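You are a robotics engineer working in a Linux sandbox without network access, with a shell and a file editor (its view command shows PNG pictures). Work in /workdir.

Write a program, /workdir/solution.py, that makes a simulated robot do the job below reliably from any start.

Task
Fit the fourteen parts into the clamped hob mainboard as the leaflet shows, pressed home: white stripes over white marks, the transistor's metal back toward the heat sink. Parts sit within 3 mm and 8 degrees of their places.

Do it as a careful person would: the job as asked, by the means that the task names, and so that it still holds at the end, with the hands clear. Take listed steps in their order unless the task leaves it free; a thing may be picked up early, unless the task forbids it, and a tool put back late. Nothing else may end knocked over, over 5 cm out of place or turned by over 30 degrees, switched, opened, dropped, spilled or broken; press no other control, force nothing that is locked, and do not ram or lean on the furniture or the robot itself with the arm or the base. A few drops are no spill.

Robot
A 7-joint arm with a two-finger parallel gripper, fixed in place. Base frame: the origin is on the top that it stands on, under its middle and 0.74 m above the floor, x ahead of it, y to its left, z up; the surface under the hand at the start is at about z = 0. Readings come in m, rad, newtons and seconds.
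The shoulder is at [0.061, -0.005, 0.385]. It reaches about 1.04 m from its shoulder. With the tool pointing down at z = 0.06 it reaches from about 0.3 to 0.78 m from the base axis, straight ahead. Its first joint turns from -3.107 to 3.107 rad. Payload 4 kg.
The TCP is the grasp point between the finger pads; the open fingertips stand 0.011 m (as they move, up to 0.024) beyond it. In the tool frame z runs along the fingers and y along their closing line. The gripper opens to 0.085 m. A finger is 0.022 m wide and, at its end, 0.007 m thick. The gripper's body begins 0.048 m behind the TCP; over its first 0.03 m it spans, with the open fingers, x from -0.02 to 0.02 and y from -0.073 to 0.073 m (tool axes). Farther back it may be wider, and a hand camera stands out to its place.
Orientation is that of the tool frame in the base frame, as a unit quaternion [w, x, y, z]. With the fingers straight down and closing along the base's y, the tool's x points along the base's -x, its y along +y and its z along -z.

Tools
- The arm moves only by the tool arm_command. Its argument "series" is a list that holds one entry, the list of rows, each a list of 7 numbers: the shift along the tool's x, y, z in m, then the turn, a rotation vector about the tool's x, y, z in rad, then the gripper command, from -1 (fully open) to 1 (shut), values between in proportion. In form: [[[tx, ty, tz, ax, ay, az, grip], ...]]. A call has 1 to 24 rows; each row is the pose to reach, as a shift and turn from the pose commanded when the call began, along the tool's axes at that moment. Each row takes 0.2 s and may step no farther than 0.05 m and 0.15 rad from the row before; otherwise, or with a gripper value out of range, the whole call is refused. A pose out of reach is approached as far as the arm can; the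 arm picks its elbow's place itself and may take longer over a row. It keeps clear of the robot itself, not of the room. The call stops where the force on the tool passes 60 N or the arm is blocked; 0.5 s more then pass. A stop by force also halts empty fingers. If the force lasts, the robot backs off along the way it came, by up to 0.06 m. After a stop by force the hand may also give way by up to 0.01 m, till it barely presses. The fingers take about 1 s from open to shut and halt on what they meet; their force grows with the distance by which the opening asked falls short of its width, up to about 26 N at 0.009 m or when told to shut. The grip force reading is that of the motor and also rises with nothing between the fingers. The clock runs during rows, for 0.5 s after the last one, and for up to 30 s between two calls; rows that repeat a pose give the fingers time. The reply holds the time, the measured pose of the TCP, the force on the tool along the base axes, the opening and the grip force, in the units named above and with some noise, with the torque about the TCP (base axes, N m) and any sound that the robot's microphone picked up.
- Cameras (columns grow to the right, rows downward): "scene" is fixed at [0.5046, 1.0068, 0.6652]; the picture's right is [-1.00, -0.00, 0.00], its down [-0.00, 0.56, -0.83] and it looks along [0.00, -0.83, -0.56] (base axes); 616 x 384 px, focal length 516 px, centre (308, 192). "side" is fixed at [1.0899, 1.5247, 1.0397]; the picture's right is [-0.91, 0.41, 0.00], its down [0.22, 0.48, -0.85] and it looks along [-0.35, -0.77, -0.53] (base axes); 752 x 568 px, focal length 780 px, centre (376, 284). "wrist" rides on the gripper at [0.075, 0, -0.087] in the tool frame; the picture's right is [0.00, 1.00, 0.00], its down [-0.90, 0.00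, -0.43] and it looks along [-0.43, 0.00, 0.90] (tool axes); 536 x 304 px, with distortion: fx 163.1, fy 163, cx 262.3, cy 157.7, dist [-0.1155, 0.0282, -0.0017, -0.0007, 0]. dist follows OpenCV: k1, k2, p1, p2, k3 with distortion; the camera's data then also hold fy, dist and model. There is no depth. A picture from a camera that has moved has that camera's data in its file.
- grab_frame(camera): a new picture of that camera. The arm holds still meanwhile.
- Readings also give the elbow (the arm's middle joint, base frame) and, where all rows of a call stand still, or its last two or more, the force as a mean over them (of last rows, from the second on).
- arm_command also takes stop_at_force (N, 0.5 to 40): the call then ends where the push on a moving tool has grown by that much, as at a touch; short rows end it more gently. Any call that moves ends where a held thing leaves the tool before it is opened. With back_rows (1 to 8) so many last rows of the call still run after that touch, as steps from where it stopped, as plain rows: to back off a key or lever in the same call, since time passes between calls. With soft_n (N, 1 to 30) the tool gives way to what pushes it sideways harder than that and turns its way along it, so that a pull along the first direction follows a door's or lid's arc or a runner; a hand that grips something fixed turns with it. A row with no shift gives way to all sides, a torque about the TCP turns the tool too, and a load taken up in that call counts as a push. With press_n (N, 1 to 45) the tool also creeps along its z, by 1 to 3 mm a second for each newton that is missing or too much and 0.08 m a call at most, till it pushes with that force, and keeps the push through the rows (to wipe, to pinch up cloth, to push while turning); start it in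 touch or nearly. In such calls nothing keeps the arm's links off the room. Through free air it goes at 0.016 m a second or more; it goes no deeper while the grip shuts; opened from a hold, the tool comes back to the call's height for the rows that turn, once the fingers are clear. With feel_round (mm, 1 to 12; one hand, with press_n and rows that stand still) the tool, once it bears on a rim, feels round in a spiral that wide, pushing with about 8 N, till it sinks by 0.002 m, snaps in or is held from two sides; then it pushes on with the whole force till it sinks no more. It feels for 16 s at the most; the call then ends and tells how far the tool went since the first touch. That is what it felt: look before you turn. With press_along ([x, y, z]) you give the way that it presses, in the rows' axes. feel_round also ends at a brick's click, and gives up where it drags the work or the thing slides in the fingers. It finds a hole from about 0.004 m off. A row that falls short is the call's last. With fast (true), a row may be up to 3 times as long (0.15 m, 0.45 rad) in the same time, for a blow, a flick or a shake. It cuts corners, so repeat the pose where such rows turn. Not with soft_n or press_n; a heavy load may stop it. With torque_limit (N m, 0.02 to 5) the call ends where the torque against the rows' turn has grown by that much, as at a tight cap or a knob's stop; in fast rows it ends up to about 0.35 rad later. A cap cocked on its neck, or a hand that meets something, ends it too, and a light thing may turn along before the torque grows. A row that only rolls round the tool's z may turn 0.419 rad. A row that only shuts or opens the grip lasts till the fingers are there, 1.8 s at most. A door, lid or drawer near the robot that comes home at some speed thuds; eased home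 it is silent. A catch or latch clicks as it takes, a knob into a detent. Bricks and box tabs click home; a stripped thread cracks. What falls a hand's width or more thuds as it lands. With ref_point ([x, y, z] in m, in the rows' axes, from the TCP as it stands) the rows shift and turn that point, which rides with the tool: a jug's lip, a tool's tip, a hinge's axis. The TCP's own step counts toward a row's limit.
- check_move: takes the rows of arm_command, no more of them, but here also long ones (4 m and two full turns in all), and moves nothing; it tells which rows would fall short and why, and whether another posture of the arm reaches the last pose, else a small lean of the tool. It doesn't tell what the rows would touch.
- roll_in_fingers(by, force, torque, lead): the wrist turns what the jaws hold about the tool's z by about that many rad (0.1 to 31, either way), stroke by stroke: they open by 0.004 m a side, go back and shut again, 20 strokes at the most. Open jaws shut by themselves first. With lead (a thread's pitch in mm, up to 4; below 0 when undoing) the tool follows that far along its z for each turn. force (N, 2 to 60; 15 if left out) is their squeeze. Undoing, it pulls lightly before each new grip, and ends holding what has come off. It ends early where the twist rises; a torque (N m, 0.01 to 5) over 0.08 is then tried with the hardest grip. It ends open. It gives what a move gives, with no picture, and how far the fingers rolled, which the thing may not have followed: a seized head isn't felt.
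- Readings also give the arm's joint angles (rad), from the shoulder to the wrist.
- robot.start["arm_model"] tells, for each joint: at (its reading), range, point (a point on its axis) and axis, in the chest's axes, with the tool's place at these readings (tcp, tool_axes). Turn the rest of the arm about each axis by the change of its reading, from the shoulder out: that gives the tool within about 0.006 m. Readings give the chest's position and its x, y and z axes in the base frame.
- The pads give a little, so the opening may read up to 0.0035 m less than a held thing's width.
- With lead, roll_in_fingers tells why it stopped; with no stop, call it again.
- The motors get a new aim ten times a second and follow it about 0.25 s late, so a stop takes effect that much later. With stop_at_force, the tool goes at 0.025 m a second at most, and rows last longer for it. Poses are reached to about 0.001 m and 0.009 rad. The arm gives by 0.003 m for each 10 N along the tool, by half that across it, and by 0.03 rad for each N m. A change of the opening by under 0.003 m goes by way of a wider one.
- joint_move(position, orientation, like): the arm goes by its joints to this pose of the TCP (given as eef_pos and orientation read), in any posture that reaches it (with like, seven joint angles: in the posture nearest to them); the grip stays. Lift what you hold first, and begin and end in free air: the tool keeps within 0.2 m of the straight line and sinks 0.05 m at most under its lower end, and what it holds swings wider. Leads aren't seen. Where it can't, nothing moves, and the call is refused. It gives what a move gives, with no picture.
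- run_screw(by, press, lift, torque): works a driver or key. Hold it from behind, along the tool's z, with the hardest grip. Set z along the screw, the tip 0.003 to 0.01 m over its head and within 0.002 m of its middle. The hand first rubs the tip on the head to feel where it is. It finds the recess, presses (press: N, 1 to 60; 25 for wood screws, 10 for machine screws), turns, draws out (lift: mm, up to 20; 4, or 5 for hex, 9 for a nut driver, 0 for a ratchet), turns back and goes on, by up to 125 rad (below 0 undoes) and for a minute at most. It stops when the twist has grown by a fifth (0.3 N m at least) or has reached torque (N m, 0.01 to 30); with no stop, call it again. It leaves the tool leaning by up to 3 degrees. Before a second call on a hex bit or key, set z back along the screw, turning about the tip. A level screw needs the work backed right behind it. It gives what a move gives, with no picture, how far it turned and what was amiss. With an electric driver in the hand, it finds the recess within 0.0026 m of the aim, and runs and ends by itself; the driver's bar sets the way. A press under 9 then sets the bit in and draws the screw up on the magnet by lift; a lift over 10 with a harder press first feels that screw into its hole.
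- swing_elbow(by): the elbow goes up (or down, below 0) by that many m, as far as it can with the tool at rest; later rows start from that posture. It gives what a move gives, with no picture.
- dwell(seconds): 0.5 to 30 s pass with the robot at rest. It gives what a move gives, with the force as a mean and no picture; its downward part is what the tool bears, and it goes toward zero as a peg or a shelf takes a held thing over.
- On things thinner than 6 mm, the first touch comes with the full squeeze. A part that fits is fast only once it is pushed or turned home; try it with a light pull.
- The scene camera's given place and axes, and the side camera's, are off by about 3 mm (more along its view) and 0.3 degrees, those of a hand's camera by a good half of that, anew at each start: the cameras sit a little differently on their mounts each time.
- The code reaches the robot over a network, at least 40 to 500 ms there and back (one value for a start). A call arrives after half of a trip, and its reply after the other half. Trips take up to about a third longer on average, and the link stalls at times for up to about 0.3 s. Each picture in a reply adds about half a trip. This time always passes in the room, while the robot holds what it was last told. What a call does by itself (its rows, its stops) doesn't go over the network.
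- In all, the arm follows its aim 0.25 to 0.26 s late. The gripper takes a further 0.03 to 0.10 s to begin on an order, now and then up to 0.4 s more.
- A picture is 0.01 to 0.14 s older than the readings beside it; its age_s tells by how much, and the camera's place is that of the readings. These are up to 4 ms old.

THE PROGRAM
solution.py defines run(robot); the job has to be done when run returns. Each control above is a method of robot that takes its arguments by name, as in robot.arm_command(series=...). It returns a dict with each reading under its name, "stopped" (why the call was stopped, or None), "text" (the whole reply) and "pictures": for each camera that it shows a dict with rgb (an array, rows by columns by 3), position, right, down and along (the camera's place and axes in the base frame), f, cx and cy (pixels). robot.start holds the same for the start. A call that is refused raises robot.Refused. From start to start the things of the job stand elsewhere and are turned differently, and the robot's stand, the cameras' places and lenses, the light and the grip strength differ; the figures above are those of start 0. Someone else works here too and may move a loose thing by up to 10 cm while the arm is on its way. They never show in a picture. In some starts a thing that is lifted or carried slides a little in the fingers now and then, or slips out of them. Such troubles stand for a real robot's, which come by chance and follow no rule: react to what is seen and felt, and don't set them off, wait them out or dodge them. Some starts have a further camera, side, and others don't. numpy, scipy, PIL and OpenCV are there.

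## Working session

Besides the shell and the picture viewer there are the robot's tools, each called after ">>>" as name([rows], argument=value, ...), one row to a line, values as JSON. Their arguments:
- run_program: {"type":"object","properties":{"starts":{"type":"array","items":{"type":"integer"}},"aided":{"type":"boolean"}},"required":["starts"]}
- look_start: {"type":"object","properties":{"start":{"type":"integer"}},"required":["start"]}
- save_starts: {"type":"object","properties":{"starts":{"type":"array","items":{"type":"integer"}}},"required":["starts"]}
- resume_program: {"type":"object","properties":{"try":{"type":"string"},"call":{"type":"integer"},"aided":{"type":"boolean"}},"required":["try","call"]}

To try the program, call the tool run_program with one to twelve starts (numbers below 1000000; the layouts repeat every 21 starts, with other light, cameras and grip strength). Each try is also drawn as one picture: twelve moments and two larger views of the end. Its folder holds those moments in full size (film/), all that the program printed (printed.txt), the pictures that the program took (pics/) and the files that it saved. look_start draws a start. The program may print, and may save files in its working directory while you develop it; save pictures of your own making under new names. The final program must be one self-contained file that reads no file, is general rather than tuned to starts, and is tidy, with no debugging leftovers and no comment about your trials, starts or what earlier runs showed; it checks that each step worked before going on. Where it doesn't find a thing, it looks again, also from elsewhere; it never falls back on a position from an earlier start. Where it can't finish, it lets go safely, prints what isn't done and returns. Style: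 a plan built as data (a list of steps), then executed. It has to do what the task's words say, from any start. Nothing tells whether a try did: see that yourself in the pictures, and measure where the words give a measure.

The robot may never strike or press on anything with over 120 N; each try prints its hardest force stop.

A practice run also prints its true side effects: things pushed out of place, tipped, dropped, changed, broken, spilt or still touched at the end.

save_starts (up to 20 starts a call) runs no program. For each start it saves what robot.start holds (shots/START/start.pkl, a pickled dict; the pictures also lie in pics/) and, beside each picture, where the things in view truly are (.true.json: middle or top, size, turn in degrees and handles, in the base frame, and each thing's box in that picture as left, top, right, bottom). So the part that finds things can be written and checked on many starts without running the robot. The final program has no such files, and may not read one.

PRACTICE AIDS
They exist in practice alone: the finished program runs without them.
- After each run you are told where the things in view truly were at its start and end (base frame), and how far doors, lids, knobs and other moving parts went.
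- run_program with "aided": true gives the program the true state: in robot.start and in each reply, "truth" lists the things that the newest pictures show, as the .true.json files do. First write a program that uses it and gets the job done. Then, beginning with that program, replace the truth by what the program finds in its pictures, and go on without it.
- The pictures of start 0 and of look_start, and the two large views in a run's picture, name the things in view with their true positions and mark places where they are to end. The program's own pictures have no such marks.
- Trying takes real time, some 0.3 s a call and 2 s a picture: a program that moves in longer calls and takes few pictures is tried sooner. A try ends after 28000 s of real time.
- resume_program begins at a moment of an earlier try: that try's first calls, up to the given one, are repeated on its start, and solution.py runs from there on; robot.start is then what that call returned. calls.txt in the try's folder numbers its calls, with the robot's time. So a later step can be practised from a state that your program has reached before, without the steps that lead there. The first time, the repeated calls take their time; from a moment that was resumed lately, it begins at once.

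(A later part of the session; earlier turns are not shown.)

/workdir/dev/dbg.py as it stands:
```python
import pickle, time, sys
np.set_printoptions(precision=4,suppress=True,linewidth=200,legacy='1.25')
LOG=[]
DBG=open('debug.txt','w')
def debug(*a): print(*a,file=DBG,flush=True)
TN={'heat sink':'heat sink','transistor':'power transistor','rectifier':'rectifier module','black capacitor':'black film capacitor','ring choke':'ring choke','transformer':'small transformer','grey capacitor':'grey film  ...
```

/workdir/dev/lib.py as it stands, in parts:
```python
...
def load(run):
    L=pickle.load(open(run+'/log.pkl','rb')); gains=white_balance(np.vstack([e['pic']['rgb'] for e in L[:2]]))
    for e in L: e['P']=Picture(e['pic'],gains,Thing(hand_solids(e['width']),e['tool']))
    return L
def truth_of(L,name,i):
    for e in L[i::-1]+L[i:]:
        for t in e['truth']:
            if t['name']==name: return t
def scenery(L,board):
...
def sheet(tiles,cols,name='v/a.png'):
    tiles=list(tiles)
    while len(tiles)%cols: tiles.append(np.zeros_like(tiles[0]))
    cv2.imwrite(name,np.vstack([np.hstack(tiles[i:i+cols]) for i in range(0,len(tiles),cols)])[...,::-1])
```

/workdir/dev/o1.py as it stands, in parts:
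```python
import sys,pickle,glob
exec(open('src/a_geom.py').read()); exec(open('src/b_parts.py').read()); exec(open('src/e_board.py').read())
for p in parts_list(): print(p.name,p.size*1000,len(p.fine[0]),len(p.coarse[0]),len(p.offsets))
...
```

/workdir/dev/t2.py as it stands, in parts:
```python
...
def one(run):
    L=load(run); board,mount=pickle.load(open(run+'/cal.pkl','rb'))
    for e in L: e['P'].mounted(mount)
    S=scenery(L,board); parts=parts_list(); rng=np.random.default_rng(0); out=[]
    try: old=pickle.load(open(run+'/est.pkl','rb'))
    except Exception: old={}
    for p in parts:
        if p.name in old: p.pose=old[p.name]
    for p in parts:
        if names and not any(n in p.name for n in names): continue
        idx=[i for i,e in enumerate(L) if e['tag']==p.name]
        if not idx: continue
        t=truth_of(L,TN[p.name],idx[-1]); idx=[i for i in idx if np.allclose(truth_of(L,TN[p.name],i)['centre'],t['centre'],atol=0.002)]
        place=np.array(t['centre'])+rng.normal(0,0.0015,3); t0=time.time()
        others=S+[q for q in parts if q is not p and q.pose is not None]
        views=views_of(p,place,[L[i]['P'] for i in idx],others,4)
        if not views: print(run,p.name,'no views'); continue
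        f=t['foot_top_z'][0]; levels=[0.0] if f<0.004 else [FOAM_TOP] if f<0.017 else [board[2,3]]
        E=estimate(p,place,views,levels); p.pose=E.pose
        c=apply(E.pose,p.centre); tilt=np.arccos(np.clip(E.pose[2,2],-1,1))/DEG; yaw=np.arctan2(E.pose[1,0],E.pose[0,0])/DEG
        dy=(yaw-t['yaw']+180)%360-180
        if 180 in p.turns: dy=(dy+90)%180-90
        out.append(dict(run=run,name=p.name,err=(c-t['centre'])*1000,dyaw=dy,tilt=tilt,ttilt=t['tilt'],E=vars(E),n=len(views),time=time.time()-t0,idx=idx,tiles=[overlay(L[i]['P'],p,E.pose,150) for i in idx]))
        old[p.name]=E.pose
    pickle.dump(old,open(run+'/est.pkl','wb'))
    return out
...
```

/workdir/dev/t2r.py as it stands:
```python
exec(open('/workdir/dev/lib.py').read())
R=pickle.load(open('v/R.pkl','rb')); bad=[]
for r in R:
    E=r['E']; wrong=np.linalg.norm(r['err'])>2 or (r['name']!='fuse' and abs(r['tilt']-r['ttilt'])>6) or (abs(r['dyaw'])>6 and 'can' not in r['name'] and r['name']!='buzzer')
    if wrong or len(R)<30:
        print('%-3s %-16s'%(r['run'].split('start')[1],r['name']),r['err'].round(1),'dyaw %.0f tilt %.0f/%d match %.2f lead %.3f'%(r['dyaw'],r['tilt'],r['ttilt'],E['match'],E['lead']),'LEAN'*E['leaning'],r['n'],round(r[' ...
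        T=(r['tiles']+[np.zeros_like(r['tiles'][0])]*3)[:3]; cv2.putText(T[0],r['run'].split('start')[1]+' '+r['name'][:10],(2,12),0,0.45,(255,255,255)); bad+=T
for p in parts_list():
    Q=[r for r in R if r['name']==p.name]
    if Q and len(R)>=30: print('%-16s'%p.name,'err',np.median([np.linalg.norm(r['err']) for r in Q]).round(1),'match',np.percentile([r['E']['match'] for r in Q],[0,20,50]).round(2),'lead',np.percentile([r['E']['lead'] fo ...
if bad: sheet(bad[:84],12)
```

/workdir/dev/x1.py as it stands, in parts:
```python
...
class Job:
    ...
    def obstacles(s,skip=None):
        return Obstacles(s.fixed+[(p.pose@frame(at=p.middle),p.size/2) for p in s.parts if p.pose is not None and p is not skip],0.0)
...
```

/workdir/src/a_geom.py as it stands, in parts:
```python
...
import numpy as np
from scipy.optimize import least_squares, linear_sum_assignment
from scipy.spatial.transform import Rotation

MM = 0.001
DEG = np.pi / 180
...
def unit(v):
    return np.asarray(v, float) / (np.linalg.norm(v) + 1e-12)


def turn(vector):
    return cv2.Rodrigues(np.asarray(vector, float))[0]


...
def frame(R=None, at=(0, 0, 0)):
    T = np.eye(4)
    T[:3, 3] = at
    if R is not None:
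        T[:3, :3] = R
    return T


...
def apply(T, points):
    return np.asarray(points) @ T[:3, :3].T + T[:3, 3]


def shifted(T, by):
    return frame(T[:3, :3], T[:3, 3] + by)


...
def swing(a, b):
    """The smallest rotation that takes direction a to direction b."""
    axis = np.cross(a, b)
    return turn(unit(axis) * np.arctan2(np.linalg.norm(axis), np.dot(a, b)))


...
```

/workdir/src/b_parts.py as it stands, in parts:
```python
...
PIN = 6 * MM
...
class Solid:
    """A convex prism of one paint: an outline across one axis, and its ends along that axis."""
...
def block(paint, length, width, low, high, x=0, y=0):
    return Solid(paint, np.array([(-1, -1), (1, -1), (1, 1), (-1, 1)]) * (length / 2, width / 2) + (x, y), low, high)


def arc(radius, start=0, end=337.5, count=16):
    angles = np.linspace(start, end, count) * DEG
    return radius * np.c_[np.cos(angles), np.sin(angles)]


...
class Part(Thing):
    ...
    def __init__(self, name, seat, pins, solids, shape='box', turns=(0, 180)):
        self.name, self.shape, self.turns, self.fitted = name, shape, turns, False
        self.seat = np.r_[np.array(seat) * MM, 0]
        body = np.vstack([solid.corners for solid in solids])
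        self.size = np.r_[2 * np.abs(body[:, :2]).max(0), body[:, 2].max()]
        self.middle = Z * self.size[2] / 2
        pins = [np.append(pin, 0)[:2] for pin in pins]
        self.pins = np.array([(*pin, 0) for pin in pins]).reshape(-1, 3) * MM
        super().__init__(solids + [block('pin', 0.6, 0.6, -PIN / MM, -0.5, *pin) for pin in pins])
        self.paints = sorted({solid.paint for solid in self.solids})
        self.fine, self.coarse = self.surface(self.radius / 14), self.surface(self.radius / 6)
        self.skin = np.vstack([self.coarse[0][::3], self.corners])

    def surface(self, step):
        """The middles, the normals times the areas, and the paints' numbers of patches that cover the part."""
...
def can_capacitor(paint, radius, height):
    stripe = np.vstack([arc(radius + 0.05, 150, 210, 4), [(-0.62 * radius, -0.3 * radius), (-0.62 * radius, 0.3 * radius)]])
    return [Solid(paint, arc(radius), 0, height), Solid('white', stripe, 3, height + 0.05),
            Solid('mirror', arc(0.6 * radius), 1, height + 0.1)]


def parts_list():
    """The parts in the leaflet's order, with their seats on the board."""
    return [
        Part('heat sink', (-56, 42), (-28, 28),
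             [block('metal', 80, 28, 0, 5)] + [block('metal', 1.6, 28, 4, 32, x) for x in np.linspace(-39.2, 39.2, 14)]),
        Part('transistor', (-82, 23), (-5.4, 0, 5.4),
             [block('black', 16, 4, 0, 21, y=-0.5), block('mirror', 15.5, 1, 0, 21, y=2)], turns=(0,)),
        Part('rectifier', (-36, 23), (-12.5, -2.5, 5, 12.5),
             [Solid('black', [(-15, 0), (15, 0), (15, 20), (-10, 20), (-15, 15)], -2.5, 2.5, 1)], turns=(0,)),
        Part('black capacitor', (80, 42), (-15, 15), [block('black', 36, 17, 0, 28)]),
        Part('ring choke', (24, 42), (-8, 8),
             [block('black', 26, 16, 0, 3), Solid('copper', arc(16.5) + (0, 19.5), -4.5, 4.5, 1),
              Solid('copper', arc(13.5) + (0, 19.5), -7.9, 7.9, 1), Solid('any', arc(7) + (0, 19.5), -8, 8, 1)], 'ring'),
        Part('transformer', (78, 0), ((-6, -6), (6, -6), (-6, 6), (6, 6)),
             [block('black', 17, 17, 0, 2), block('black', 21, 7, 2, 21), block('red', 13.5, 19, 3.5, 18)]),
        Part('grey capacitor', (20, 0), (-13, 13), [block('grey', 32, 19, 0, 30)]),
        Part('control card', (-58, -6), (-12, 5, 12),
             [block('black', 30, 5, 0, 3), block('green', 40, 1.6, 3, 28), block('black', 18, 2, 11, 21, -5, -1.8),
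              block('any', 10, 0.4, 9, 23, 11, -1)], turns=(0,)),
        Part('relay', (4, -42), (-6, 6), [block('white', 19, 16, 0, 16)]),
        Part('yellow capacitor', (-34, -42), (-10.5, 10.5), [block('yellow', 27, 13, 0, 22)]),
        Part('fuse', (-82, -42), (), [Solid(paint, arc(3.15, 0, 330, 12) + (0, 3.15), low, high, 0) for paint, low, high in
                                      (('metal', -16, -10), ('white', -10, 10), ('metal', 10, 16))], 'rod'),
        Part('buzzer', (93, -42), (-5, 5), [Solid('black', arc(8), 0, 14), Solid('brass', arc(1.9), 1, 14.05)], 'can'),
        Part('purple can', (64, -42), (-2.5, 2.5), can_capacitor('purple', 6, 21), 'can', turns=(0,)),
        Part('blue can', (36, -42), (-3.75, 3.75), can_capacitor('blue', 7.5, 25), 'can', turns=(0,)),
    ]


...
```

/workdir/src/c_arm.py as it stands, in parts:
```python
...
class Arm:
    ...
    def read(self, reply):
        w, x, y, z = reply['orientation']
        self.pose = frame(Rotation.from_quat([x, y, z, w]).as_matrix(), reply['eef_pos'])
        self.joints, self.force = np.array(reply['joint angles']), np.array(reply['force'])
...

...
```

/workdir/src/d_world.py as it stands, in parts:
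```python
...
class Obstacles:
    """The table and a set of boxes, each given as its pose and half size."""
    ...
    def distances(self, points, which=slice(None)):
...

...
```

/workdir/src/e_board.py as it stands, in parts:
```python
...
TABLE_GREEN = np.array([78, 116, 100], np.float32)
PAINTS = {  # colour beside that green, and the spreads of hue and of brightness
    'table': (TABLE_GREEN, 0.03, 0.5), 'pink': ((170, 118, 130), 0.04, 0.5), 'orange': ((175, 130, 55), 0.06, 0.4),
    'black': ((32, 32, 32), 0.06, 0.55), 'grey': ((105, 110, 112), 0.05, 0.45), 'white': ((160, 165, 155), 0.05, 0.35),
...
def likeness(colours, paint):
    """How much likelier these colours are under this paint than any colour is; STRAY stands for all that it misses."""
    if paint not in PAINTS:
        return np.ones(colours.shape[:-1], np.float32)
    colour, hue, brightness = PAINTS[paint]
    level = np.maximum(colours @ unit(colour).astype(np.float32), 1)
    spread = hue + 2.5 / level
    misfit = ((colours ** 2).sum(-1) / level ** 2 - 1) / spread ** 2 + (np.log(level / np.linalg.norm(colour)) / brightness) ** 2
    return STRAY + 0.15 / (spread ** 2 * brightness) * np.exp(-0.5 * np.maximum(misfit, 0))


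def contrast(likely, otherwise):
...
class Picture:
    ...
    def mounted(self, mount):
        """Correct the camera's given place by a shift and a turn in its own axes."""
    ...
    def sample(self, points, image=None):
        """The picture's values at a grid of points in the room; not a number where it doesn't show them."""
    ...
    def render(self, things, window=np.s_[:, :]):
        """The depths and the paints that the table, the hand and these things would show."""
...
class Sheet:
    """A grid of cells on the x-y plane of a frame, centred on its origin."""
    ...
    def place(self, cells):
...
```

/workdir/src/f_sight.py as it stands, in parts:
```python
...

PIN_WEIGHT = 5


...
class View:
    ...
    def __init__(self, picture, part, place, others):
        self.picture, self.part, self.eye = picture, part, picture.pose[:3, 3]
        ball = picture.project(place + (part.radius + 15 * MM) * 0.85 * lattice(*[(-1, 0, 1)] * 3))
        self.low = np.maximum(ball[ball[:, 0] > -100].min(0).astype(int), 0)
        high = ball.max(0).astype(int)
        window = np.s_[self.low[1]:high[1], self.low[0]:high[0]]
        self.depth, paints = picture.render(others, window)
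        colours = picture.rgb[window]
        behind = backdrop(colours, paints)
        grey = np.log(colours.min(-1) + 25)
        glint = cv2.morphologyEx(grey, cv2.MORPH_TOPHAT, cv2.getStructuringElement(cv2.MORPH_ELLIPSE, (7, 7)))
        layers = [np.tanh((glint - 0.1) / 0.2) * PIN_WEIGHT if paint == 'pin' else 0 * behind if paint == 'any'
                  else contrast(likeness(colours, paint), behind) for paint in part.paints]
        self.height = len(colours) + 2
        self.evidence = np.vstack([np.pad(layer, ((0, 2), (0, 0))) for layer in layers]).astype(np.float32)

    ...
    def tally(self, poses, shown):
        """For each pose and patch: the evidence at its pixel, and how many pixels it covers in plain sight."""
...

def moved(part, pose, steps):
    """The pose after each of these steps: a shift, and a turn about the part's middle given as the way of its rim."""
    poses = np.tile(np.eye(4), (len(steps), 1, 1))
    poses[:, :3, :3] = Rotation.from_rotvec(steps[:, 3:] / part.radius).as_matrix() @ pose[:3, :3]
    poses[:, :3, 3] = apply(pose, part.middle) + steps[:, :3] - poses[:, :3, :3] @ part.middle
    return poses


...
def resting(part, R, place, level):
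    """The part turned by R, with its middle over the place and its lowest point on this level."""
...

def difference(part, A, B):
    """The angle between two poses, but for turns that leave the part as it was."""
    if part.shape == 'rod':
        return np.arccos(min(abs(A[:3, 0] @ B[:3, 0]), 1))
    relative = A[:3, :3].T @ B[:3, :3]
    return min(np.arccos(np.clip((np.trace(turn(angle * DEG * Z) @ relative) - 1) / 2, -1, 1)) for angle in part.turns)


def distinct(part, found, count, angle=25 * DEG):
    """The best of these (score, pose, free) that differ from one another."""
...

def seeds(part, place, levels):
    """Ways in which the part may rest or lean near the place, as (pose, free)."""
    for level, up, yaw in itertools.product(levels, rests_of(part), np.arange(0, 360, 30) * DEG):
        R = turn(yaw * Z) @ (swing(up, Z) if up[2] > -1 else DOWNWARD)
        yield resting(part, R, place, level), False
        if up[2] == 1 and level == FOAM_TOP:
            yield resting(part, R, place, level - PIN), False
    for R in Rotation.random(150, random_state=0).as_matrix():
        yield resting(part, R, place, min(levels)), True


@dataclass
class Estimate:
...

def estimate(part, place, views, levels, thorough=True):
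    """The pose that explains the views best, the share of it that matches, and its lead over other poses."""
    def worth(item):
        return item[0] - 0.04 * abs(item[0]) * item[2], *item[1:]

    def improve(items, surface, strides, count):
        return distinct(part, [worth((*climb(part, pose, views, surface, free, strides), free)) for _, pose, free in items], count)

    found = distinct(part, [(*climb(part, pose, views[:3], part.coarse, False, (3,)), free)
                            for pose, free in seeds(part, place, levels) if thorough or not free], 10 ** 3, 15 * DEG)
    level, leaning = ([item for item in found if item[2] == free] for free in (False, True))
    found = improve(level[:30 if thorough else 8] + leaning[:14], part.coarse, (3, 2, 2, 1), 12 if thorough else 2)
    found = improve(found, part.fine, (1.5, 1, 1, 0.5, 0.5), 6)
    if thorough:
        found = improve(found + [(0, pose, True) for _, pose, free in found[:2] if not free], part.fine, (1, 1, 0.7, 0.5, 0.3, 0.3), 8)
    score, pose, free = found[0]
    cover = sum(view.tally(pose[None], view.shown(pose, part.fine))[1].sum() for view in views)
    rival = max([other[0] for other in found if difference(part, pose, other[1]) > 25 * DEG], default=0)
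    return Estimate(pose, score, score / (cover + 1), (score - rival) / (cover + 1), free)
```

View /workdir/v/a.png

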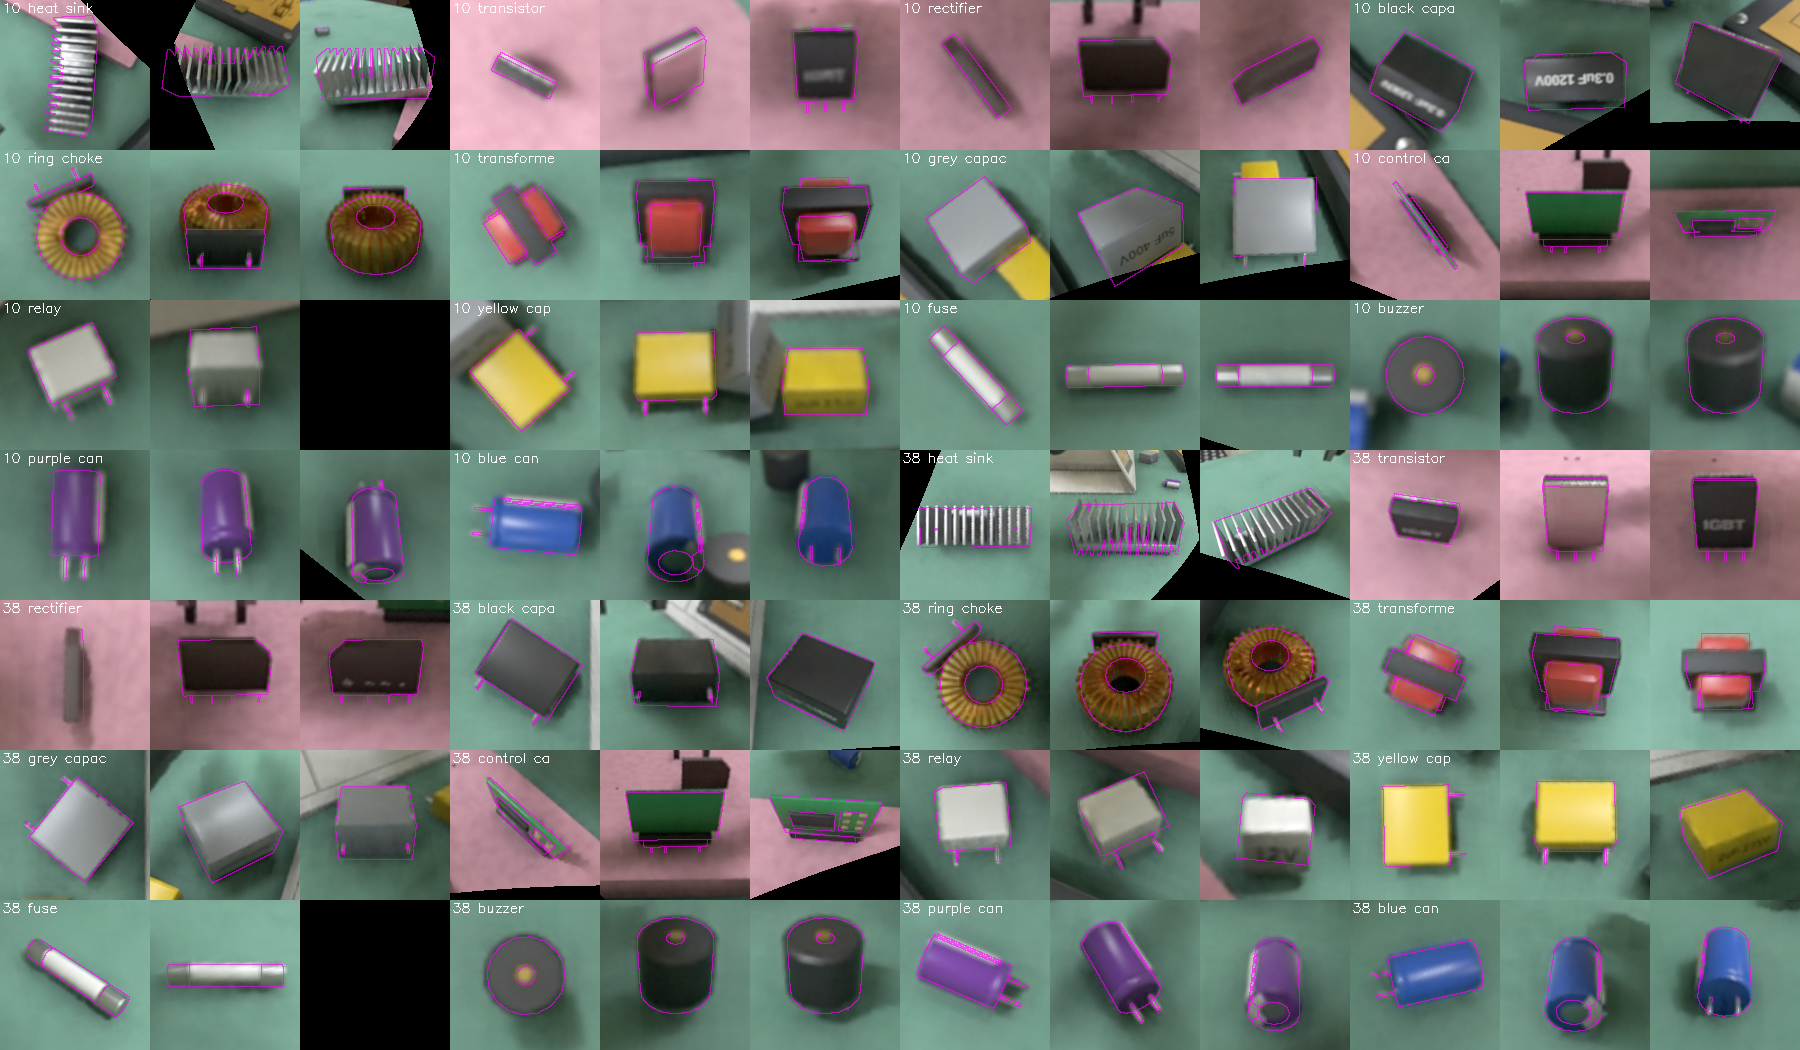

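```bash
cd /workdir; python - <<'E'
s=open('src/a_geom.py').read()
s=s.replace("from scipy.optimize import least_squares, linear_sum_assignment\n","from scipy.optimize import least_squares\nfrom scipy.spatial import ConvexHull\n")
s=s.replace("""    axis = np.cross(a, b)
    return turn(unit(axis) * np.arctan2(np.linalg.norm(axis), np.dot(a, b)))""","""    axis = np.cross(a, b)
    angle = np.arctan2(np.linalg.norm(axis), np.dot(a, b))
    return turn(angle * unit(axis if angle < 3.1415 else np.cross(a, X if abs(a[0]) < 0.9 else Y)))""")
open('src/a_geom.py','w').write(s)
s=open('src/b_parts.py').read()
s=s.replace("""[block('metal', 80, 28, 0, 5)] + [block('metal', 1.6, 28, 4, 32, x) for x in np.linspace(-39.2, 39.2, 14)]),""",
"""[block('metal', 80, 28, 0, 5)] + [block(*fin, x) for x in np.linspace(-39.2, 39.2, 14)
                                               for fin in (('metal', 1.6, 27.8, 4, 31.9), ('ridge', 0.8, 28, 5, 32))]),""")
s=s.replace("""        self.skin = np.vstack([self.coarse[0][::3], self.corners])
""","""        self.hull = self.corners[ConvexHull(self.corners).vertices]
        self.skin = np.vstack([self.coarse[0][::3], self.hull])
        self.rests = self.balances()

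    def balances(self):
        \"\"\"The directions in the part's frame that may point up when it lies still on a level surface.\"\"\"
        planes = ConvexHull(self.hull).equations
        normals, heights = planes[:, :3], -planes[:, :3] @ self.middle - planes[:, 3]
        steady = ((normals * heights[:, None]) @ normals.T - heights < 1e-5).all(1)
        ups = [Z] if self.shape == 'rod' else [Z, -Z, Y, X] if self.shape == 'can' else [Z, -Z]
        for up in -normals[steady][np.argsort(heights[steady])] if self.shape != 'rod' else ():
            if all((turn(angle * DEG * Z) @ up) @ other < 0.9 for angle in self.turns for other in ups):
                ups.append(up)
        return ups
""")
s=s.replace("Solid('white', stripe, 3, height + 0.05)","Solid('white', stripe, 3, height + 0.05)").replace("arc(radius + 0.05, 150, 210, 4)","arc(radius + 0.3, 148, 212, 4)")
s=s.replace("block('green', 40, 1.6, 3, 28)","block('green', 40, 1.6, 4, 28)").replace("block('black', 30, 5, 0, 3)","block('black', 30, 4, 0, 4)")
s=s.replace("[block('black', 26, 16, 0, 3)","[block('black', 26, 14, 0, 3)")
open('src/b_parts.py','w').write(s)
s=open('src/f_sight.py').read()
s=s.replace("PIN_WEIGHT = 5\n","GLINTS = {'pin': 5, 'ridge': 3, 'any': 0}\n")
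s=s.replace("""np.tanh((glint - 0.1) / 0.2) * PIN_WEIGHT if paint == 'pin' else 0 * behind if paint == 'any'
""","""np.tanh((glint - 0.1) / 0.2) * GLINTS[paint] if paint in GLINTS
""")
a=s.index('def moved'); b=s.index('def difference')
s=s[:a]+'''def resting(part, turns, places, level):
    """The part turned in these ways, with its middle over these places and its lowest point on this level."""
    poses = np.tile(np.eye(4), (len(turns), 1, 1))
    poses[:, :3, :3] = turns
    poses[:, :2, 3] = (places - turns @ part.middle)[:, :2]
    poses[:, 2, 3] = level - (turns[:, 2] @ part.hull.T).min(1)
    return poses


def climb(part, pose, views, surface, free, strides):
    """Improve the pose on its level, tilting it or not; gives its score and the pose."""
    def scores(steps):
        turns = Rotation.from_rotvec(steps[:, 3:] / part.radius).as_matrix() @ pose[:3, :3]
        poses = resting(part, turns, apply(pose, part.middle) + steps[:, :3], level)
        return poses, sum(np.einsum('kn,kn->k', *view.tally(poses, patches)) for view, patches in zip(views, shown))

    level = apply(pose, part.hull)[:, 2].min()
    for number, stride in enumerate(strides):
        if number % 4 == 0 or number == len(strides) - 1:
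            shown = [view.shown(pose, surface) for view in views]
        axes = np.eye(6)[[0, 1, 3, 4, 5] if free else [0, 1, 5]]
        if part.shape == 'can' and not free and abs(pose[2, 2]) < 0.1:
            axes = np.vstack([axes, np.r_[0, 0, 0, 3 * unit(pose[:3, 2] * (1, 1, 0))]])
        axes *= stride * MM
        _, (here, *around) = scores(np.vstack([0 * axes[:1], axes, -axes]))
        ahead, back = np.reshape(around, (2, -1))
        best = np.clip((ahead - back) / 2 / np.maximum(2 * here - ahead - back, np.abs(ahead - back).max() / 3 + 1e-6), -1.5, 1.5)
        poses, values = scores(np.outer((0, 0.5, 1, 2), best @ axes))
        pose = poses[values.argmax()]
    return values.max(), pose


'''+s[b:]
a=s.index('def seeds'); b=s.index('@dataclass')
s=s[:a]+'''def seeds(part, place, levels, leaning):
    """Ways in which the part may rest or lean near the place, as (pose, free)."""
    found = []
    for level, up in itertools.product(levels, part.rests):
        span = 180 if part.shape == 'rod' or abs(up[2]) > 0.99 and 180 in part.turns else 360
        turns = np.array([turn(yaw * DEG * Z) @ swing(up, Z) for yaw in range(0, span, 30)])
        for sunk in (0, PIN) if up[2] > 0.99 and level > 0 and len(part.pins) else (0,):
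            found += [(pose, False) for pose in resting(part, turns, place, level - sunk)]
    turns = Rotation.random(150, random_state=0).as_matrix()
    return found + [(pose, True) for pose in resting(part, turns, place, min(levels)) if leaning]


'''+s[b:]
a=s.index('def estimate')
s=s[:a]+'''def estimate(part, place, views, levels, obstacles, thorough=True):
    """The pose that explains the views best, the share of it that matches, and its lead over other poses."""
    def improve(items, surface, strides, count):
        better = []
        for _, pose, free in items:
            score, pose = climb(part, pose, views, surface, free, strides)
            room = obstacles.distances(apply(pose, part.skin[part.skin[:, 2] >= 0])).min(initial=1)
            doubt = 0.02 * max(-room / MM - 2.5, 0) + free * (0.04 + min(0.03 * max(room / MM - 2, 0), 0.15))
            better.append((score - doubt * abs(score), pose, free))
        return distinct(part, better, count)

    starts = seeds(part, place, levels, thorough and obstacles.distances(place[None]).min() < part.radius + 8 * MM)
    found = sorted(((*climb(part, pose, views[:3], part.coarse, False, (3,)), free) for pose, free in starts), key=lambda item: -item[0])
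    level, leaning = (distinct(part, [item for item in found if item[2] == free], count, 15 * DEG)
                      for free, count in ((False, 30 if thorough else 8), (True, 14)))
    found = improve(level + leaning, part.coarse, (3, 2, 2, 1), 12 if thorough else 2)
    found = improve(found, part.fine, (1.5, 1, 1, 0.5, 0.5), 6)
    if thorough:
        found = improve(found + [(0, pose, True) for _, pose, free in found[:2] if not free], part.fine, (1, 1, 0.7, 0.5, 0.3, 0.3), 8)
    score, pose, free = found[0]
    cover = sum(view.tally(pose[None], view.shown(pose, part.fine))[1].sum() for view in views)
    rival = max([other[0] for other in found if difference(part, pose, other[1]) > 25 * DEG], default=0)
    return Estimate(pose, score, score / (cover + 1), (score - rival) / (cover + 1), free)
'''
open('src/f_sight.py','w').write(s)
s=open('dev/t2.py').read()
s=s.replace("E=estimate(p,place,views,levels)","E=estimate(p,place,views,levels,Obstacles([(q.pose@frame(at=q.middle),q.size/2) if isinstance(q,Part) else (q.pose@frame(at=q.centre),np.ptp(q.corners,axis=0)/2) if q is not S[0] else (q.pose@frame(at=(0,0,-0.011)),np.array([0.124,0.072,0.010])) for q in others],0))")
open('dev/t2.py','w').write(s)
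E
python - <<'E'
exec(open('/workdir/dev/lib.py').read())
for p in parts_list(): print(p.name,len(p.fine[0]),len(p.coarse[0]),[tuple(u.round(2)) for u in p.rests])
E
sed -i 's/if bad: sheet(bad\[:84\],12)/if bad: sheet(bad[:72],12)/' dev/t2r.py; time timeout 570 python dev/t2.py 1,2,3,6,7,29,9,10,11,13,15,19
```

```text
heat sink 2612 708 [(0.0, 0.0, 1.0), (-0.0, -0.0, -1.0), (-0.0, 1.0, 0.0), (-1.0, -0.0, -0.0)]
transistor 928 210 [(0.0, 0.0, 1.0), (-0.0, -0.0, -1.0), (-0.0, 1.0, -0.0), (-0.0, -1.0, -0.0), (1.0, -0.0, -0.0), (-1.0, 0.0, 0.0)]
rectifier 849 174 [(0.0, 0.0, 1.0), (-0.0, -0.0, -1.0), (-0.0, 1.0, 0.0), (0.0, -1.0, -0.0), (0.71, 0.0, -0.71), (-1.0, 0.0, 0.0), (1.0, 0.0, 0.0)]
black capacitor 1210 220 [(0.0, 0.0, 1.0), (-0.0, -0.0, -1.0), (-0.0, 1.0, -0.0), (-1.0, -0.0, -0.0)]
ring choke 1642 296 [(0.0, 0.0, 1.0), (-0.0, -0.0, -1.0), (-0.0, -1.0, -0.0), (-0.98, 0.0, 0.18), (0.83, 0.0, -0.56)]
transformer 1768 348 [(0.0, 0.0, 1.0), (-0.0, -0.0, -1.0), (-0.0, 1.0, -0.0), (-1.0, 0.0, 0.0), (-0.0, 0.45, -0.89), (0.83, 0.55, -0.06), (0.83, -0.55, -0.06)]
grey capacitor 1232 222 [(0.0, 0.0, 1.0), (-0.0, -0.0, -1.0), (-0.0, 1.0, -0.0), (-1.0, -0.0, -0.0)]
control card 831 170 [(0.0, 0.0, 1.0), (-0.0, -0.0, -1.0), (0.0, -1.0, -0.05), (-0.0, 1.0, -0.0), (-1.0, 0.0, 0.0), (1.0, -0.0, -0.0), (0.79, 0.0, 0.61), (-0.79, 0.0, 0.61)]
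relay 1332 260 [(0.0, 0.0, 1.0), (-0.0, -0.0, -1.0), (-0.0, 1.0, -0.0), (1.0, -0.0, -0.0), (0.0, 0.61, 0.79)]
yellow capacitor 1170 228 [(0.0, 0.0, 1.0), (-0.0, -0.0, -1.0), (-0.0, 1.0, -0.0), (-1.0, -0.0, -0.0)]
fuse 366 140 [(0.0, 0.0, 1.0)]
buzzer 1280 244 [(0.0, 0.0, 1.0), (-0.0, -0.0, -1.0), (0.0, 1.0, 0.0), (1.0, 0.0, 0.0), (-0.83, 0.56, -0.0), (-0.56, -0.83, -0.0), (-0.0, -0.61, 0.79)]
purple can 876 197 [(0.0, 0.0, 1.0), (-0.0, -0.0, -1.0), (0.0, 1.0, 0.0), (1.0, 0.0, 0.0), (-0.56, 0.83, -0.0), (0.56, 0.83, 0.0), (-0.83, -0.56, 0.0), (0.56, -0.83, -0.0), (-0.98, 0.2, 0.0), (-0.2, -0.98, 0.0)]
blue can 893 214 [(0.0, 0.0, 1.0), (-0.0, -0.0, -1.0), (0.0, 1.0, 0.0), (1.0, 0.0, 0.0), (-0.98, 0.2, 0.0), (-0.2, -0.98, 0.0), (0.56, 0.83, 0.0), (-0.83, -0.56, 0.0), (0.56, -0.83, 0.0), (-0.56, 0.83, -0.0)]
1   heat sink        [1.1 2.2 0. ] dyaw -1 tilt 180/0 match 0.42 lead 0.021  3 4.8 WRONG
1   fuse             [-0.6 -0.7  1.8] dyaw 1 tilt 4/0 match 0.69 lead 0.552 LEAN 3 1.8 WRONG
2   heat sink        [-0.1 -0.2  0. ] dyaw -0 tilt 180/0 match 0.34 lead 0.110  3 5.0 WRONG
3   heat sink        [ 0.1 -0.6  0. ] dyaw -3 tilt 180/0 match 0.28 lead 0.028  3 4.4 WRONG
6   heat sink        [1.5 0.1 0. ] dyaw -1 tilt 180/0 match 0.51 lead 0.102  3 6.8 WRONG
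6   transistor       [0.7 1.4 1.1] dyaw -5 tilt 49/0 match 0.14 lead 0.011 LEAN 3 3.4 WRONG
6   ring choke       [ 1.3 -1.3 -1.1] dyaw 9 tilt 155/148 match 0.55 lead 0.126 LEAN 3 3.6 WRONG
7   heat sink        [ 1.3 -1.8  5. ] dyaw 2 tilt 180/90 match 0.43 lead 0.076  3 6.8 WRONG
7   blue can         [0.4 0.2 2.4] dyaw 1 tilt 97/90 match 0.76 lead 0.045  3 1.8 WRONG
29  heat sink        [ 1.2 -1.2  0. ] dyaw 0 tilt 180/0 match 0.42 lead 0.063  3 4.4 WRONG
29  grey capacitor   [4.8 5.4 8. ] dyaw -36 tilt 0/90 match 0.74 lead 0.000  2 1.2 WRONG
9   heat sink        [ 0.4 -1.4  0. ] dyaw -3 tilt 180/0 match 0.51 lead 0.081  2 2.2 WRONG
9   transistor       [-1.1  1.3  0.8] dyaw -7 tilt 51/0 match 0.11 lead 0.022 LEAN 3 3.2 WRONG
9   ring choke       [-3.5 -1.7  2.2] dyaw -44 tilt 63/38 match 0.63 lead 0.000 LEAN 3 3.3 WRONG
10  heat sink        [-1.1 -0.9 -4. ] dyaw 0 tilt 180/9 match 0.36 lead 0.066  3 7.1 WRONG
10  black capacitor  [ 0.9 -0.3  0.3] dyaw -0 tilt 54/39 match 0.61 lead 0.014 LEAN 3 3.2 WRONG
11  grey capacitor   [-0.4 -4.6  4.9] dyaw -2 tilt 134/48 match 0.68 lead 0.002 LEAN 3 3.0 WRONG
11  blue can         [-0.3  0.1  2.1] dyaw -1 tilt 96/90 match 0.77 lead 0.041  3 2.2 WRONG
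13  heat sink        [-0.1 -2.3  0. ] dyaw 2 tilt 180/0 match 0.37 lead 0.036  3 4.0 WRONG
13  relay            [-1.2  0.4  0.9] dyaw 1 tilt 38/90 match 0.46 lead 0.004  3 1.5 WRONG
15  heat sink        [ 1.2 -0.9  0. ] dyaw 1 tilt 180/0 match 0.45 lead 0.159  3 4.4 WRONG
15  black capacitor  [-3.2  4.4 11.3] dyaw 80 tilt 57/90 match 0.58 lead 0.010 LEAN 3 2.8 WRONG
15  relay            [-2.9  0.1  0.9] dyaw -0 tilt 38/90 match 0.54 lead 0.016  3 1.8 WRONG
15  yellow capacitor [-0.1 -1.2 -0.5] dyaw 81 tilt 90/90 match 0.81 lead 0.032  3 2.5 WRONG
15  blue can         [-0.7 -1.3  1.9] dyaw -0 tilt 95/90 match 0.61 lead 0.022  3 2.2 WRONG
19  heat sink        [ 2.1 -4.4  5.5] dyaw 3 tilt 156/0 match 0.37 lead 0.030 LEAN 2 4.7 WRONG
19  transformer      [ 0.4  0.3 -0.5] dyaw -84 tilt 90/90 match 0.72 lead 0.279  3 3.3 WRONG
heat sink        err 1.6 match [0.28 0.36 0.42] lead [0.02  0.028 0.064] lean 1 t 5.1
transistor       err 1.1 match [0.11 0.18 0.25] lead [0.004 0.023 0.051] lean 2 t 3.2
rectifier        err 0.8 match [0.4  0.54 0.59] lead [0.011 0.024 0.027] lean 1 t 2.7
black capacitor  err 0.7 match [0.58 0.64 0.68] lead [0.01  0.015 0.022] lean 2 t 2.3
ring choke       err 0.8 match [0.55 0.64 0.66] lead [0.    0.049 0.106] lean 3 t 2.5
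transformer      err 0.9 match [0.53 0.65 0.67] lead [0.068 0.232 0.287] lean 1 t 2.6
grey capacitor   err 0.9 match [0.48 0.55 0.65] lead [0.    0.01  0.016] lean 2 t 2.4
control card     err 0.8 match [0.57 0.59 0.63] lead [0.122 0.139 0.174] lean 2 t 3.2
relay            err 0.9 match [0.43 0.47 0.56] lead [0.004 0.007 0.019] lean 0 t 1.9
yellow capacitor err 1.0 match [0.72 0.81 0.84] lead [0.024 0.031 0.036] lean 0 t 1.8
fuse             err 1.0 match [0.5  0.64 0.67] lead [0.504 0.591 0.631] lean 1 t 1.1
buzzer           err 0.6 match [0.55 0.63 0.69] lead [0.    0.001 0.005] lean 0 t 2.4
purple can       err 1.1 match [0.61 0.72 0.83] lead [0.    0.006 0.012] lean 0 t 2.0
blue can         err 1.5 match [0.53 0.64 0.75] lead [0.02  0.042 0.047] lean 0 t 2.3
real	3m54.779s
user	7m27.933s
sys	0m3.308s
```

```bash
cd /workdir; cat > dev/t3.py <<'E'
exec(open('/workdir/dev/lib.py').read())
R=pickle.load(open('v/R.pkl','rb')); parts={p.name:p for p in parts_list()}; C={}; tiles=[]
for run in sorted({r['run'] for r in R}):
    L=load(run); board,mount=pickle.load(open(run+'/cal.pkl','rb')); S=scenery(L,board)
    for e in L: e['P'].mounted(mount)
    for r in R:
        if r['run']!=run: continue
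        p=parts[r['name']]; p.pose=r['E']['pose']
        if p.name=='heat sink':
            t=truth_of(L,'heat sink',r['idx'][0])
            if t['tilt']==0:
                p.pose=frame(turn(t['yaw']*DEG*Z),np.array(t['centre'])-[0,0,0.013])
                im=np.nan_to_num(L[r['idx'][0]]['P'].sample(Sheet(shifted(p.pose,Z*0.032),(0.1,0.04),0.00025).points)); 
                for x in np.linspace(-39.2,39.2,14): im[:12,int(200+x*4)]=(255,0,255)
                tiles.append(im.clip(0,255).astype(np.uint8))
            else: continue
        elif np.linalg.norm(r['err'])>2 or (r['name']!='fuse' and abs(r['tilt']-r['ttilt'])>6): continue
        for i in r['idx']:
            P=L[i]['P']; d0,l0=P.render(S); d1,l1=P.render(S+[p]); own=d1<d0
            for paint in p.paints:
                m=cv2.erode((own&(l1==paint)).astype(np.uint8),np.ones((3,3) if paint not in('metal',) else (1,1)))>0
                C.setdefault((paint,p.name),[]).append(P.rgb[m][::max(1,m.sum()//300)])
            near=cv2.dilate(own.astype(np.uint8),np.ones((25,25)))>0
            for paint in ('table','pink','orange','black'):
                m=(cv2.erode((l1==paint).astype(np.uint8),np.ones((7,7)))>0)&near&~own
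                C.setdefault((paint,'bg'),[]).append(P.rgb[m][::max(1,m.sum()//100)])
sheet(tiles,4); pickle.dump(C,open('v/C.pkl','wb'))
for (paint,name),c in sorted(C.items()):
    c=np.vstack(c)
    if len(c)<30 or paint not in PAINTS: continue
    n=np.linalg.norm(c,axis=1)+1e-3; u=unit(np.median(c/n[:,None],0)); lev=np.exp(np.median(np.log(n))); hue=np.linalg.norm(np.cross(c,u),axis=1)/np.maximum(c@u,1)
    print('%-7s %-16s'%(paint,name),len(c),(u*lev).round(),'hue',np.percentile(hue,[50,80,95]).round(3),'lev',np.percentile(np.log(n/lev),[3,16,84,97]).round(2),'E',np.percentile(contrast(likeness(c,paint),likeness(c,'table')),[5,20,50]).round(2))
E
python dev/t3.py
```

```text
black   bg               1723 [19. 21. 21.] hue [0.064 0.109 0.151] lev [-1.08 -0.6   0.91  1.42] E [0.38 0.64 0.77]
black   black capacitor  9407 [29. 30. 29.] hue [0.033 0.097 0.216] lev [-1.41 -0.59  0.53  1.13] E [0.28 0.63 0.78]
black   buzzer           12706 [27. 29. 27.] hue [0.041 0.12  0.209] lev [-1.43 -0.84  0.56  0.88] E [0.26 0.65 0.77]
black   control card     6002 [16. 13. 12.] hue [0.123 0.208 0.342] lev [-1.35 -0.94  0.74  1.14] E [0.   0.05 0.57]
black   rectifier        10542 [31. 23. 22.] hue [0.062 0.099 0.171] lev [-1.23 -0.66  0.59  0.81] E [0.29 0.72 0.89]
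black   ring choke       7715 [24. 25. 22.] hue [0.119 0.376 0.661] lev [-1.49 -0.87  0.65  1.06] E [0.   0.04 0.65]
black   transformer      11686 [28. 29. 28.] hue [0.047 0.147 0.506] lev [-1.27 -0.65  0.59  0.86] E [0.01 0.58 0.78]
black   transistor       8077 [37. 35. 35.] hue [0.03  0.057 0.131] lev [-0.87 -0.45  0.52  1.37] E [0.65 0.75 0.86]
blue    blue can         9100 [ 30.  51. 105.] hue [0.054 0.118 0.234] lev [-1.18 -0.43  0.32  0.6 ] E [0.26 0.82 0.91]
brass   buzzer           331 [73. 58. 27.] hue [0.07  0.123 0.207] lev [-0.89 -0.39  0.5   0.74] E [0.19 0.69 0.86]
copper  ring choke       9953 [81. 55. 18.] hue [0.097 0.154 0.227] lev [-0.97 -0.51  0.45  0.76] E [0.62 0.82 0.88]
green   control card     8012 [23. 56. 29.] hue [0.083 0.165 0.345] lev [-1.29 -0.44  0.42  0.79] E [-0.56  0.2   0.84]
grey    grey capacitor   9467 [78. 81. 82.] hue [0.016 0.043 0.096] lev [-1.29 -0.53  0.43  0.73] E [-0.29  0.45  0.79]
metal   fuse             10350 [84. 84. 74.] hue [0.047 0.106 0.216] lev [-0.95 -0.38  0.47  0.89] E [-0.14  0.39  0.83]
metal   heat sink        7648 [65. 69. 65.] hue [0.029 0.058 0.125] lev [-0.76 -0.38  0.58  1.08] E [-0.56  0.02  0.56]
mirror  blue can         640 [23. 35. 33.] hue [0.072 0.133 0.26 ] lev [-0.83 -0.54  0.31  0.49] E [-0.83 -0.8  -0.66]
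mirror  purple can       723 [29. 40. 37.] hue [0.063 0.119 0.225] lev [-0.66 -0.49  0.28  0.5 ] E [-0.82 -0.8  -0.63]
mirror  transistor       3765 [80. 52. 53.] hue [0.028 0.047 0.08 ] lev [-0.65 -0.33  0.22  0.46] E [0.25 0.57 0.78]
orange  bg               1786 [142. 104.  42.] hue [0.038 0.057 0.088] lev [-0.77 -0.38  0.24  0.35] E [0.82 0.94 0.97]
pink    bg               13558 [110.  75.  83.] hue [0.018 0.038 0.082] lev [-1.4  -0.56  0.29  0.5 ] E [0.21 0.92 0.97]
purple  purple can       14197 [64. 39. 89.] hue [0.048 0.093 0.18 ] lev [-0.96 -0.44  0.33  0.62] E [0.53 0.86 0.92]
red     transformer      11423 [98. 33. 27.] hue [0.07  0.174 0.357] lev [-1.06 -0.53  0.39  0.72] E [0.13 0.73 0.9 ]
table   bg               34860 [54. 81. 69.] hue [0.014 0.026 0.063] lev [-1.04 -0.47  0.3   0.48] E [0. 0. 0.]
white   blue can         894 [85. 90. 87.] hue [0.039 0.064 0.165] lev [-1.14 -0.33  0.55  0.74] E [-0.71  0.    0.62]
white   fuse             12186 [137. 137. 129.] hue [0.017 0.041 0.094] lev [-1.25 -0.54  0.32  0.55] E [-0.34  0.83  0.96]
white   purple can       658 [123. 126. 125.] hue [0.029 0.071 0.086] lev [-1.09 -0.37  0.31  0.48] E [-0.64  0.71  0.95]
white   relay            11198 [138. 139. 131.] hue [0.014 0.036 0.077] lev [-1.41 -0.7   0.29  0.45] E [-0.61  0.67  0.97]
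yellow  yellow capacitor 12171 [144. 123.  30.] hue [0.047 0.102 0.219] lev [-1.21 -0.57  0.24  0.4 ] E [0.38 0.87 0.95]
```

View /workdir/v/a.png

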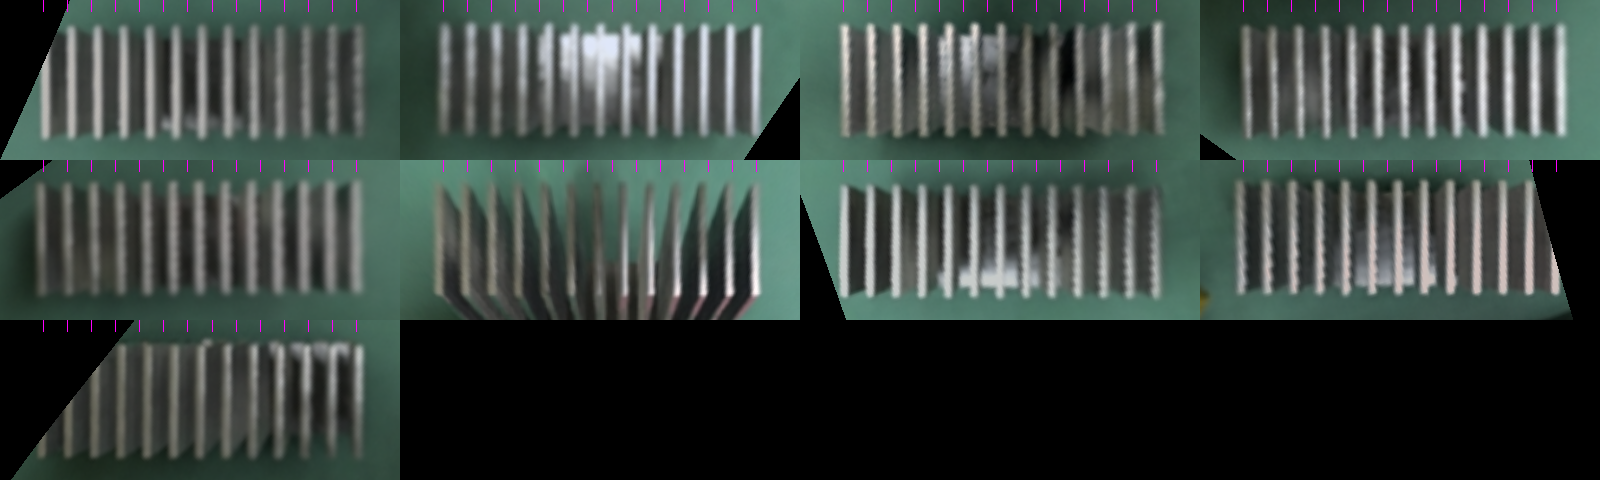

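```bash
cd /workdir; python - <<'E'
s=open('src/b_parts.py').read()
s=s.replace("np.linspace(-39.2, 39.2, 14)","np.linspace(-39.2, 39.2, 13)").replace("Solid('mirror', arc(0.6 * radius)","Solid('any', arc(0.6 * radius)")
open('src/b_parts.py','w').write(s)
s=open('src/e_board.py').read()
a=s.index("    'table': (TABLE_GREEN"); b=s.index("}\nSTRAY")
s=s[:a]+"""    'table': ((60, 89, 76), 0.012, 0.55), 'pink': ((125, 85, 94), 0.02, 0.6), 'orange': ((142, 104, 42), 0.04, 0.4),
    'black': ((27, 27, 26), 0.045, 0.7), 'grey': ((80, 83, 84), 0.02, 0.55), 'white': ((135, 137, 130), 0.02, 0.55),
    'metal': ((80, 83, 77), 0.035, 0.6), 'mirror': ((85, 75, 72), 0.2, 0.4), 'yellow': ((144, 123, 30), 0.05, 0.5),
    'copper': ((88, 60, 20), 0.09, 0.5), 'red': ((105, 35, 29), 0.08, 0.5), 'green': ((24, 62, 31), 0.07, 0.5),
    'brass': ((85, 68, 31), 0.07, 0.5), 'purple': ((68, 41, 94), 0.05, 0.5), 'blue': ((32, 54, 110), 0.06, 0.5),
"""+s[b:]
s=s.replace("spread = hue + 2.5 / level","spread = hue + 1.2 / level").replace("0.15 / (spread ** 2 * brightness) * np.exp(-0.5 * np.maximum(misfit, 0))","0.15 / (spread ** 2 * brightness) / (1 + np.maximum(misfit, 0) / 5) ** 4")
open('src/e_board.py','w').write(s)
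E
time timeout 570 python dev/t2.py 1,2,3,6,7,29,9,10,11,13,15,19
```

```text
1   transistor       [-0.4 -2.3 -0.5] dyaw -1 tilt 0/0 match 0.37 lead 0.041  3 2.6 WRONG
1   fuse             [-0.5 -0.7  1.9] dyaw 1 tilt 55/0 match 0.68 lead 0.765 LEAN 3 1.7 WRONG
6   heat sink        [6.5 1.3 0. ] dyaw 0 tilt 0/0 match 0.88 lead 0.121  3 5.5 WRONG
6   ring choke       [ 0.9 -1.3 -1. ] dyaw 1 tilt 156/148 match 0.59 lead 0.170 LEAN 3 3.4 WRONG
29  grey capacitor   [0.3 0.9 8. ] dyaw -5 tilt 0/90 match 0.80 lead 0.017  2 1.1 WRONG
9   transistor       [-1.6  1.8  6.5] dyaw 178 tilt 160/0 match 0.07 lead 0.008 LEAN 3 3.3 WRONG
10  heat sink        [ 2.  -0.7  2.1] dyaw 1 tilt 15/9 match 0.53 lead 0.023 LEAN 3 6.7 WRONG
10  transistor       [ 1.7 -1.1 -0.5] dyaw 4 tilt 0/0 match 0.40 lead 0.051  3 2.9 WRONG
11  rectifier        [-0.9 -0.2 -0.1] dyaw 0 tilt 9/0 match 0.20 lead 0.017 LEAN 2 2.1 WRONG
13  transistor       [-0.   0.7 -0.4] dyaw -7 tilt 2/0 match 0.09 lead 0.025 LEAN 3 3.3 WRONG
15  relay            [-3.1  0.2  0.9] dyaw -1 tilt 38/90 match 0.81 lead 0.023  3 1.7 WRONG
15  yellow capacitor [-0.2 -1.2 -0.5] dyaw 81 tilt 90/90 match 0.87 lead 0.034  3 3.4 WRONG
19  rectifier        [-18.9  -4.9   0.1] dyaw -93 tilt 2/0 match -0.46 lead 0.017 LEAN 2 4.1 WRONG
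19  transformer      [ 0.3  0.3 -0.5] dyaw -84 tilt 90/90 match 0.69 lead 0.318  3 5.5 WRONG
heat sink        err 0.9 match [0.53 0.72 0.84] lead [0.023 0.11  0.183] lean 1 t 4.8
transistor       err 1.2 match [0.07 0.13 0.23] lead [0.008 0.025 0.046] lean 6 t 3.0
rectifier        err 1.0 match [-0.46  0.06  0.15] lead [0.001 0.014 0.017] lean 7 t 3.0
black capacitor  err 0.7 match [0.55 0.62 0.68] lead [0.004 0.016 0.02 ] lean 1 t 2.7
ring choke       err 0.7 match [0.59 0.67 0.68] lead [0.015 0.078 0.11 ] lean 3 t 2.8
transformer      err 0.9 match [0.59 0.67 0.69] lead [0.139 0.26  0.313] lean 1 t 2.9
grey capacitor   err 1.0 match [0.75 0.8  0.83] lead [0.01  0.013 0.018] lean 2 t 2.5
control card     err 0.9 match [0.64 0.66 0.67] lead [0.118 0.165 0.188] lean 3 t 3.5
relay            err 0.9 match [0.8  0.81 0.84] lead [0.008 0.024 0.037] lean 0 t 1.9
yellow capacitor err 1.0 match [0.74 0.85 0.87] lead [0.025 0.03  0.035] lean 0 t 2.0
fuse             err 1.0 match [0.61 0.69 0.77] lead [0.687 0.738 0.803] lean 1 t 1.3
buzzer           err 0.6 match [0.49 0.54 0.58] lead [0.    0.    0.004] lean 0 t 2.6
purple can       err 1.0 match [0.71 0.81 0.88] lead [0.016 0.024 0.048] lean 0 t 2.2
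blue can         err 1.3 match [0.65 0.77 0.83] lead [0.02  0.043 0.056] lean 0 t 2.6
real	4m12.782s
user	7m29.496s
sys	0m3.179s
```

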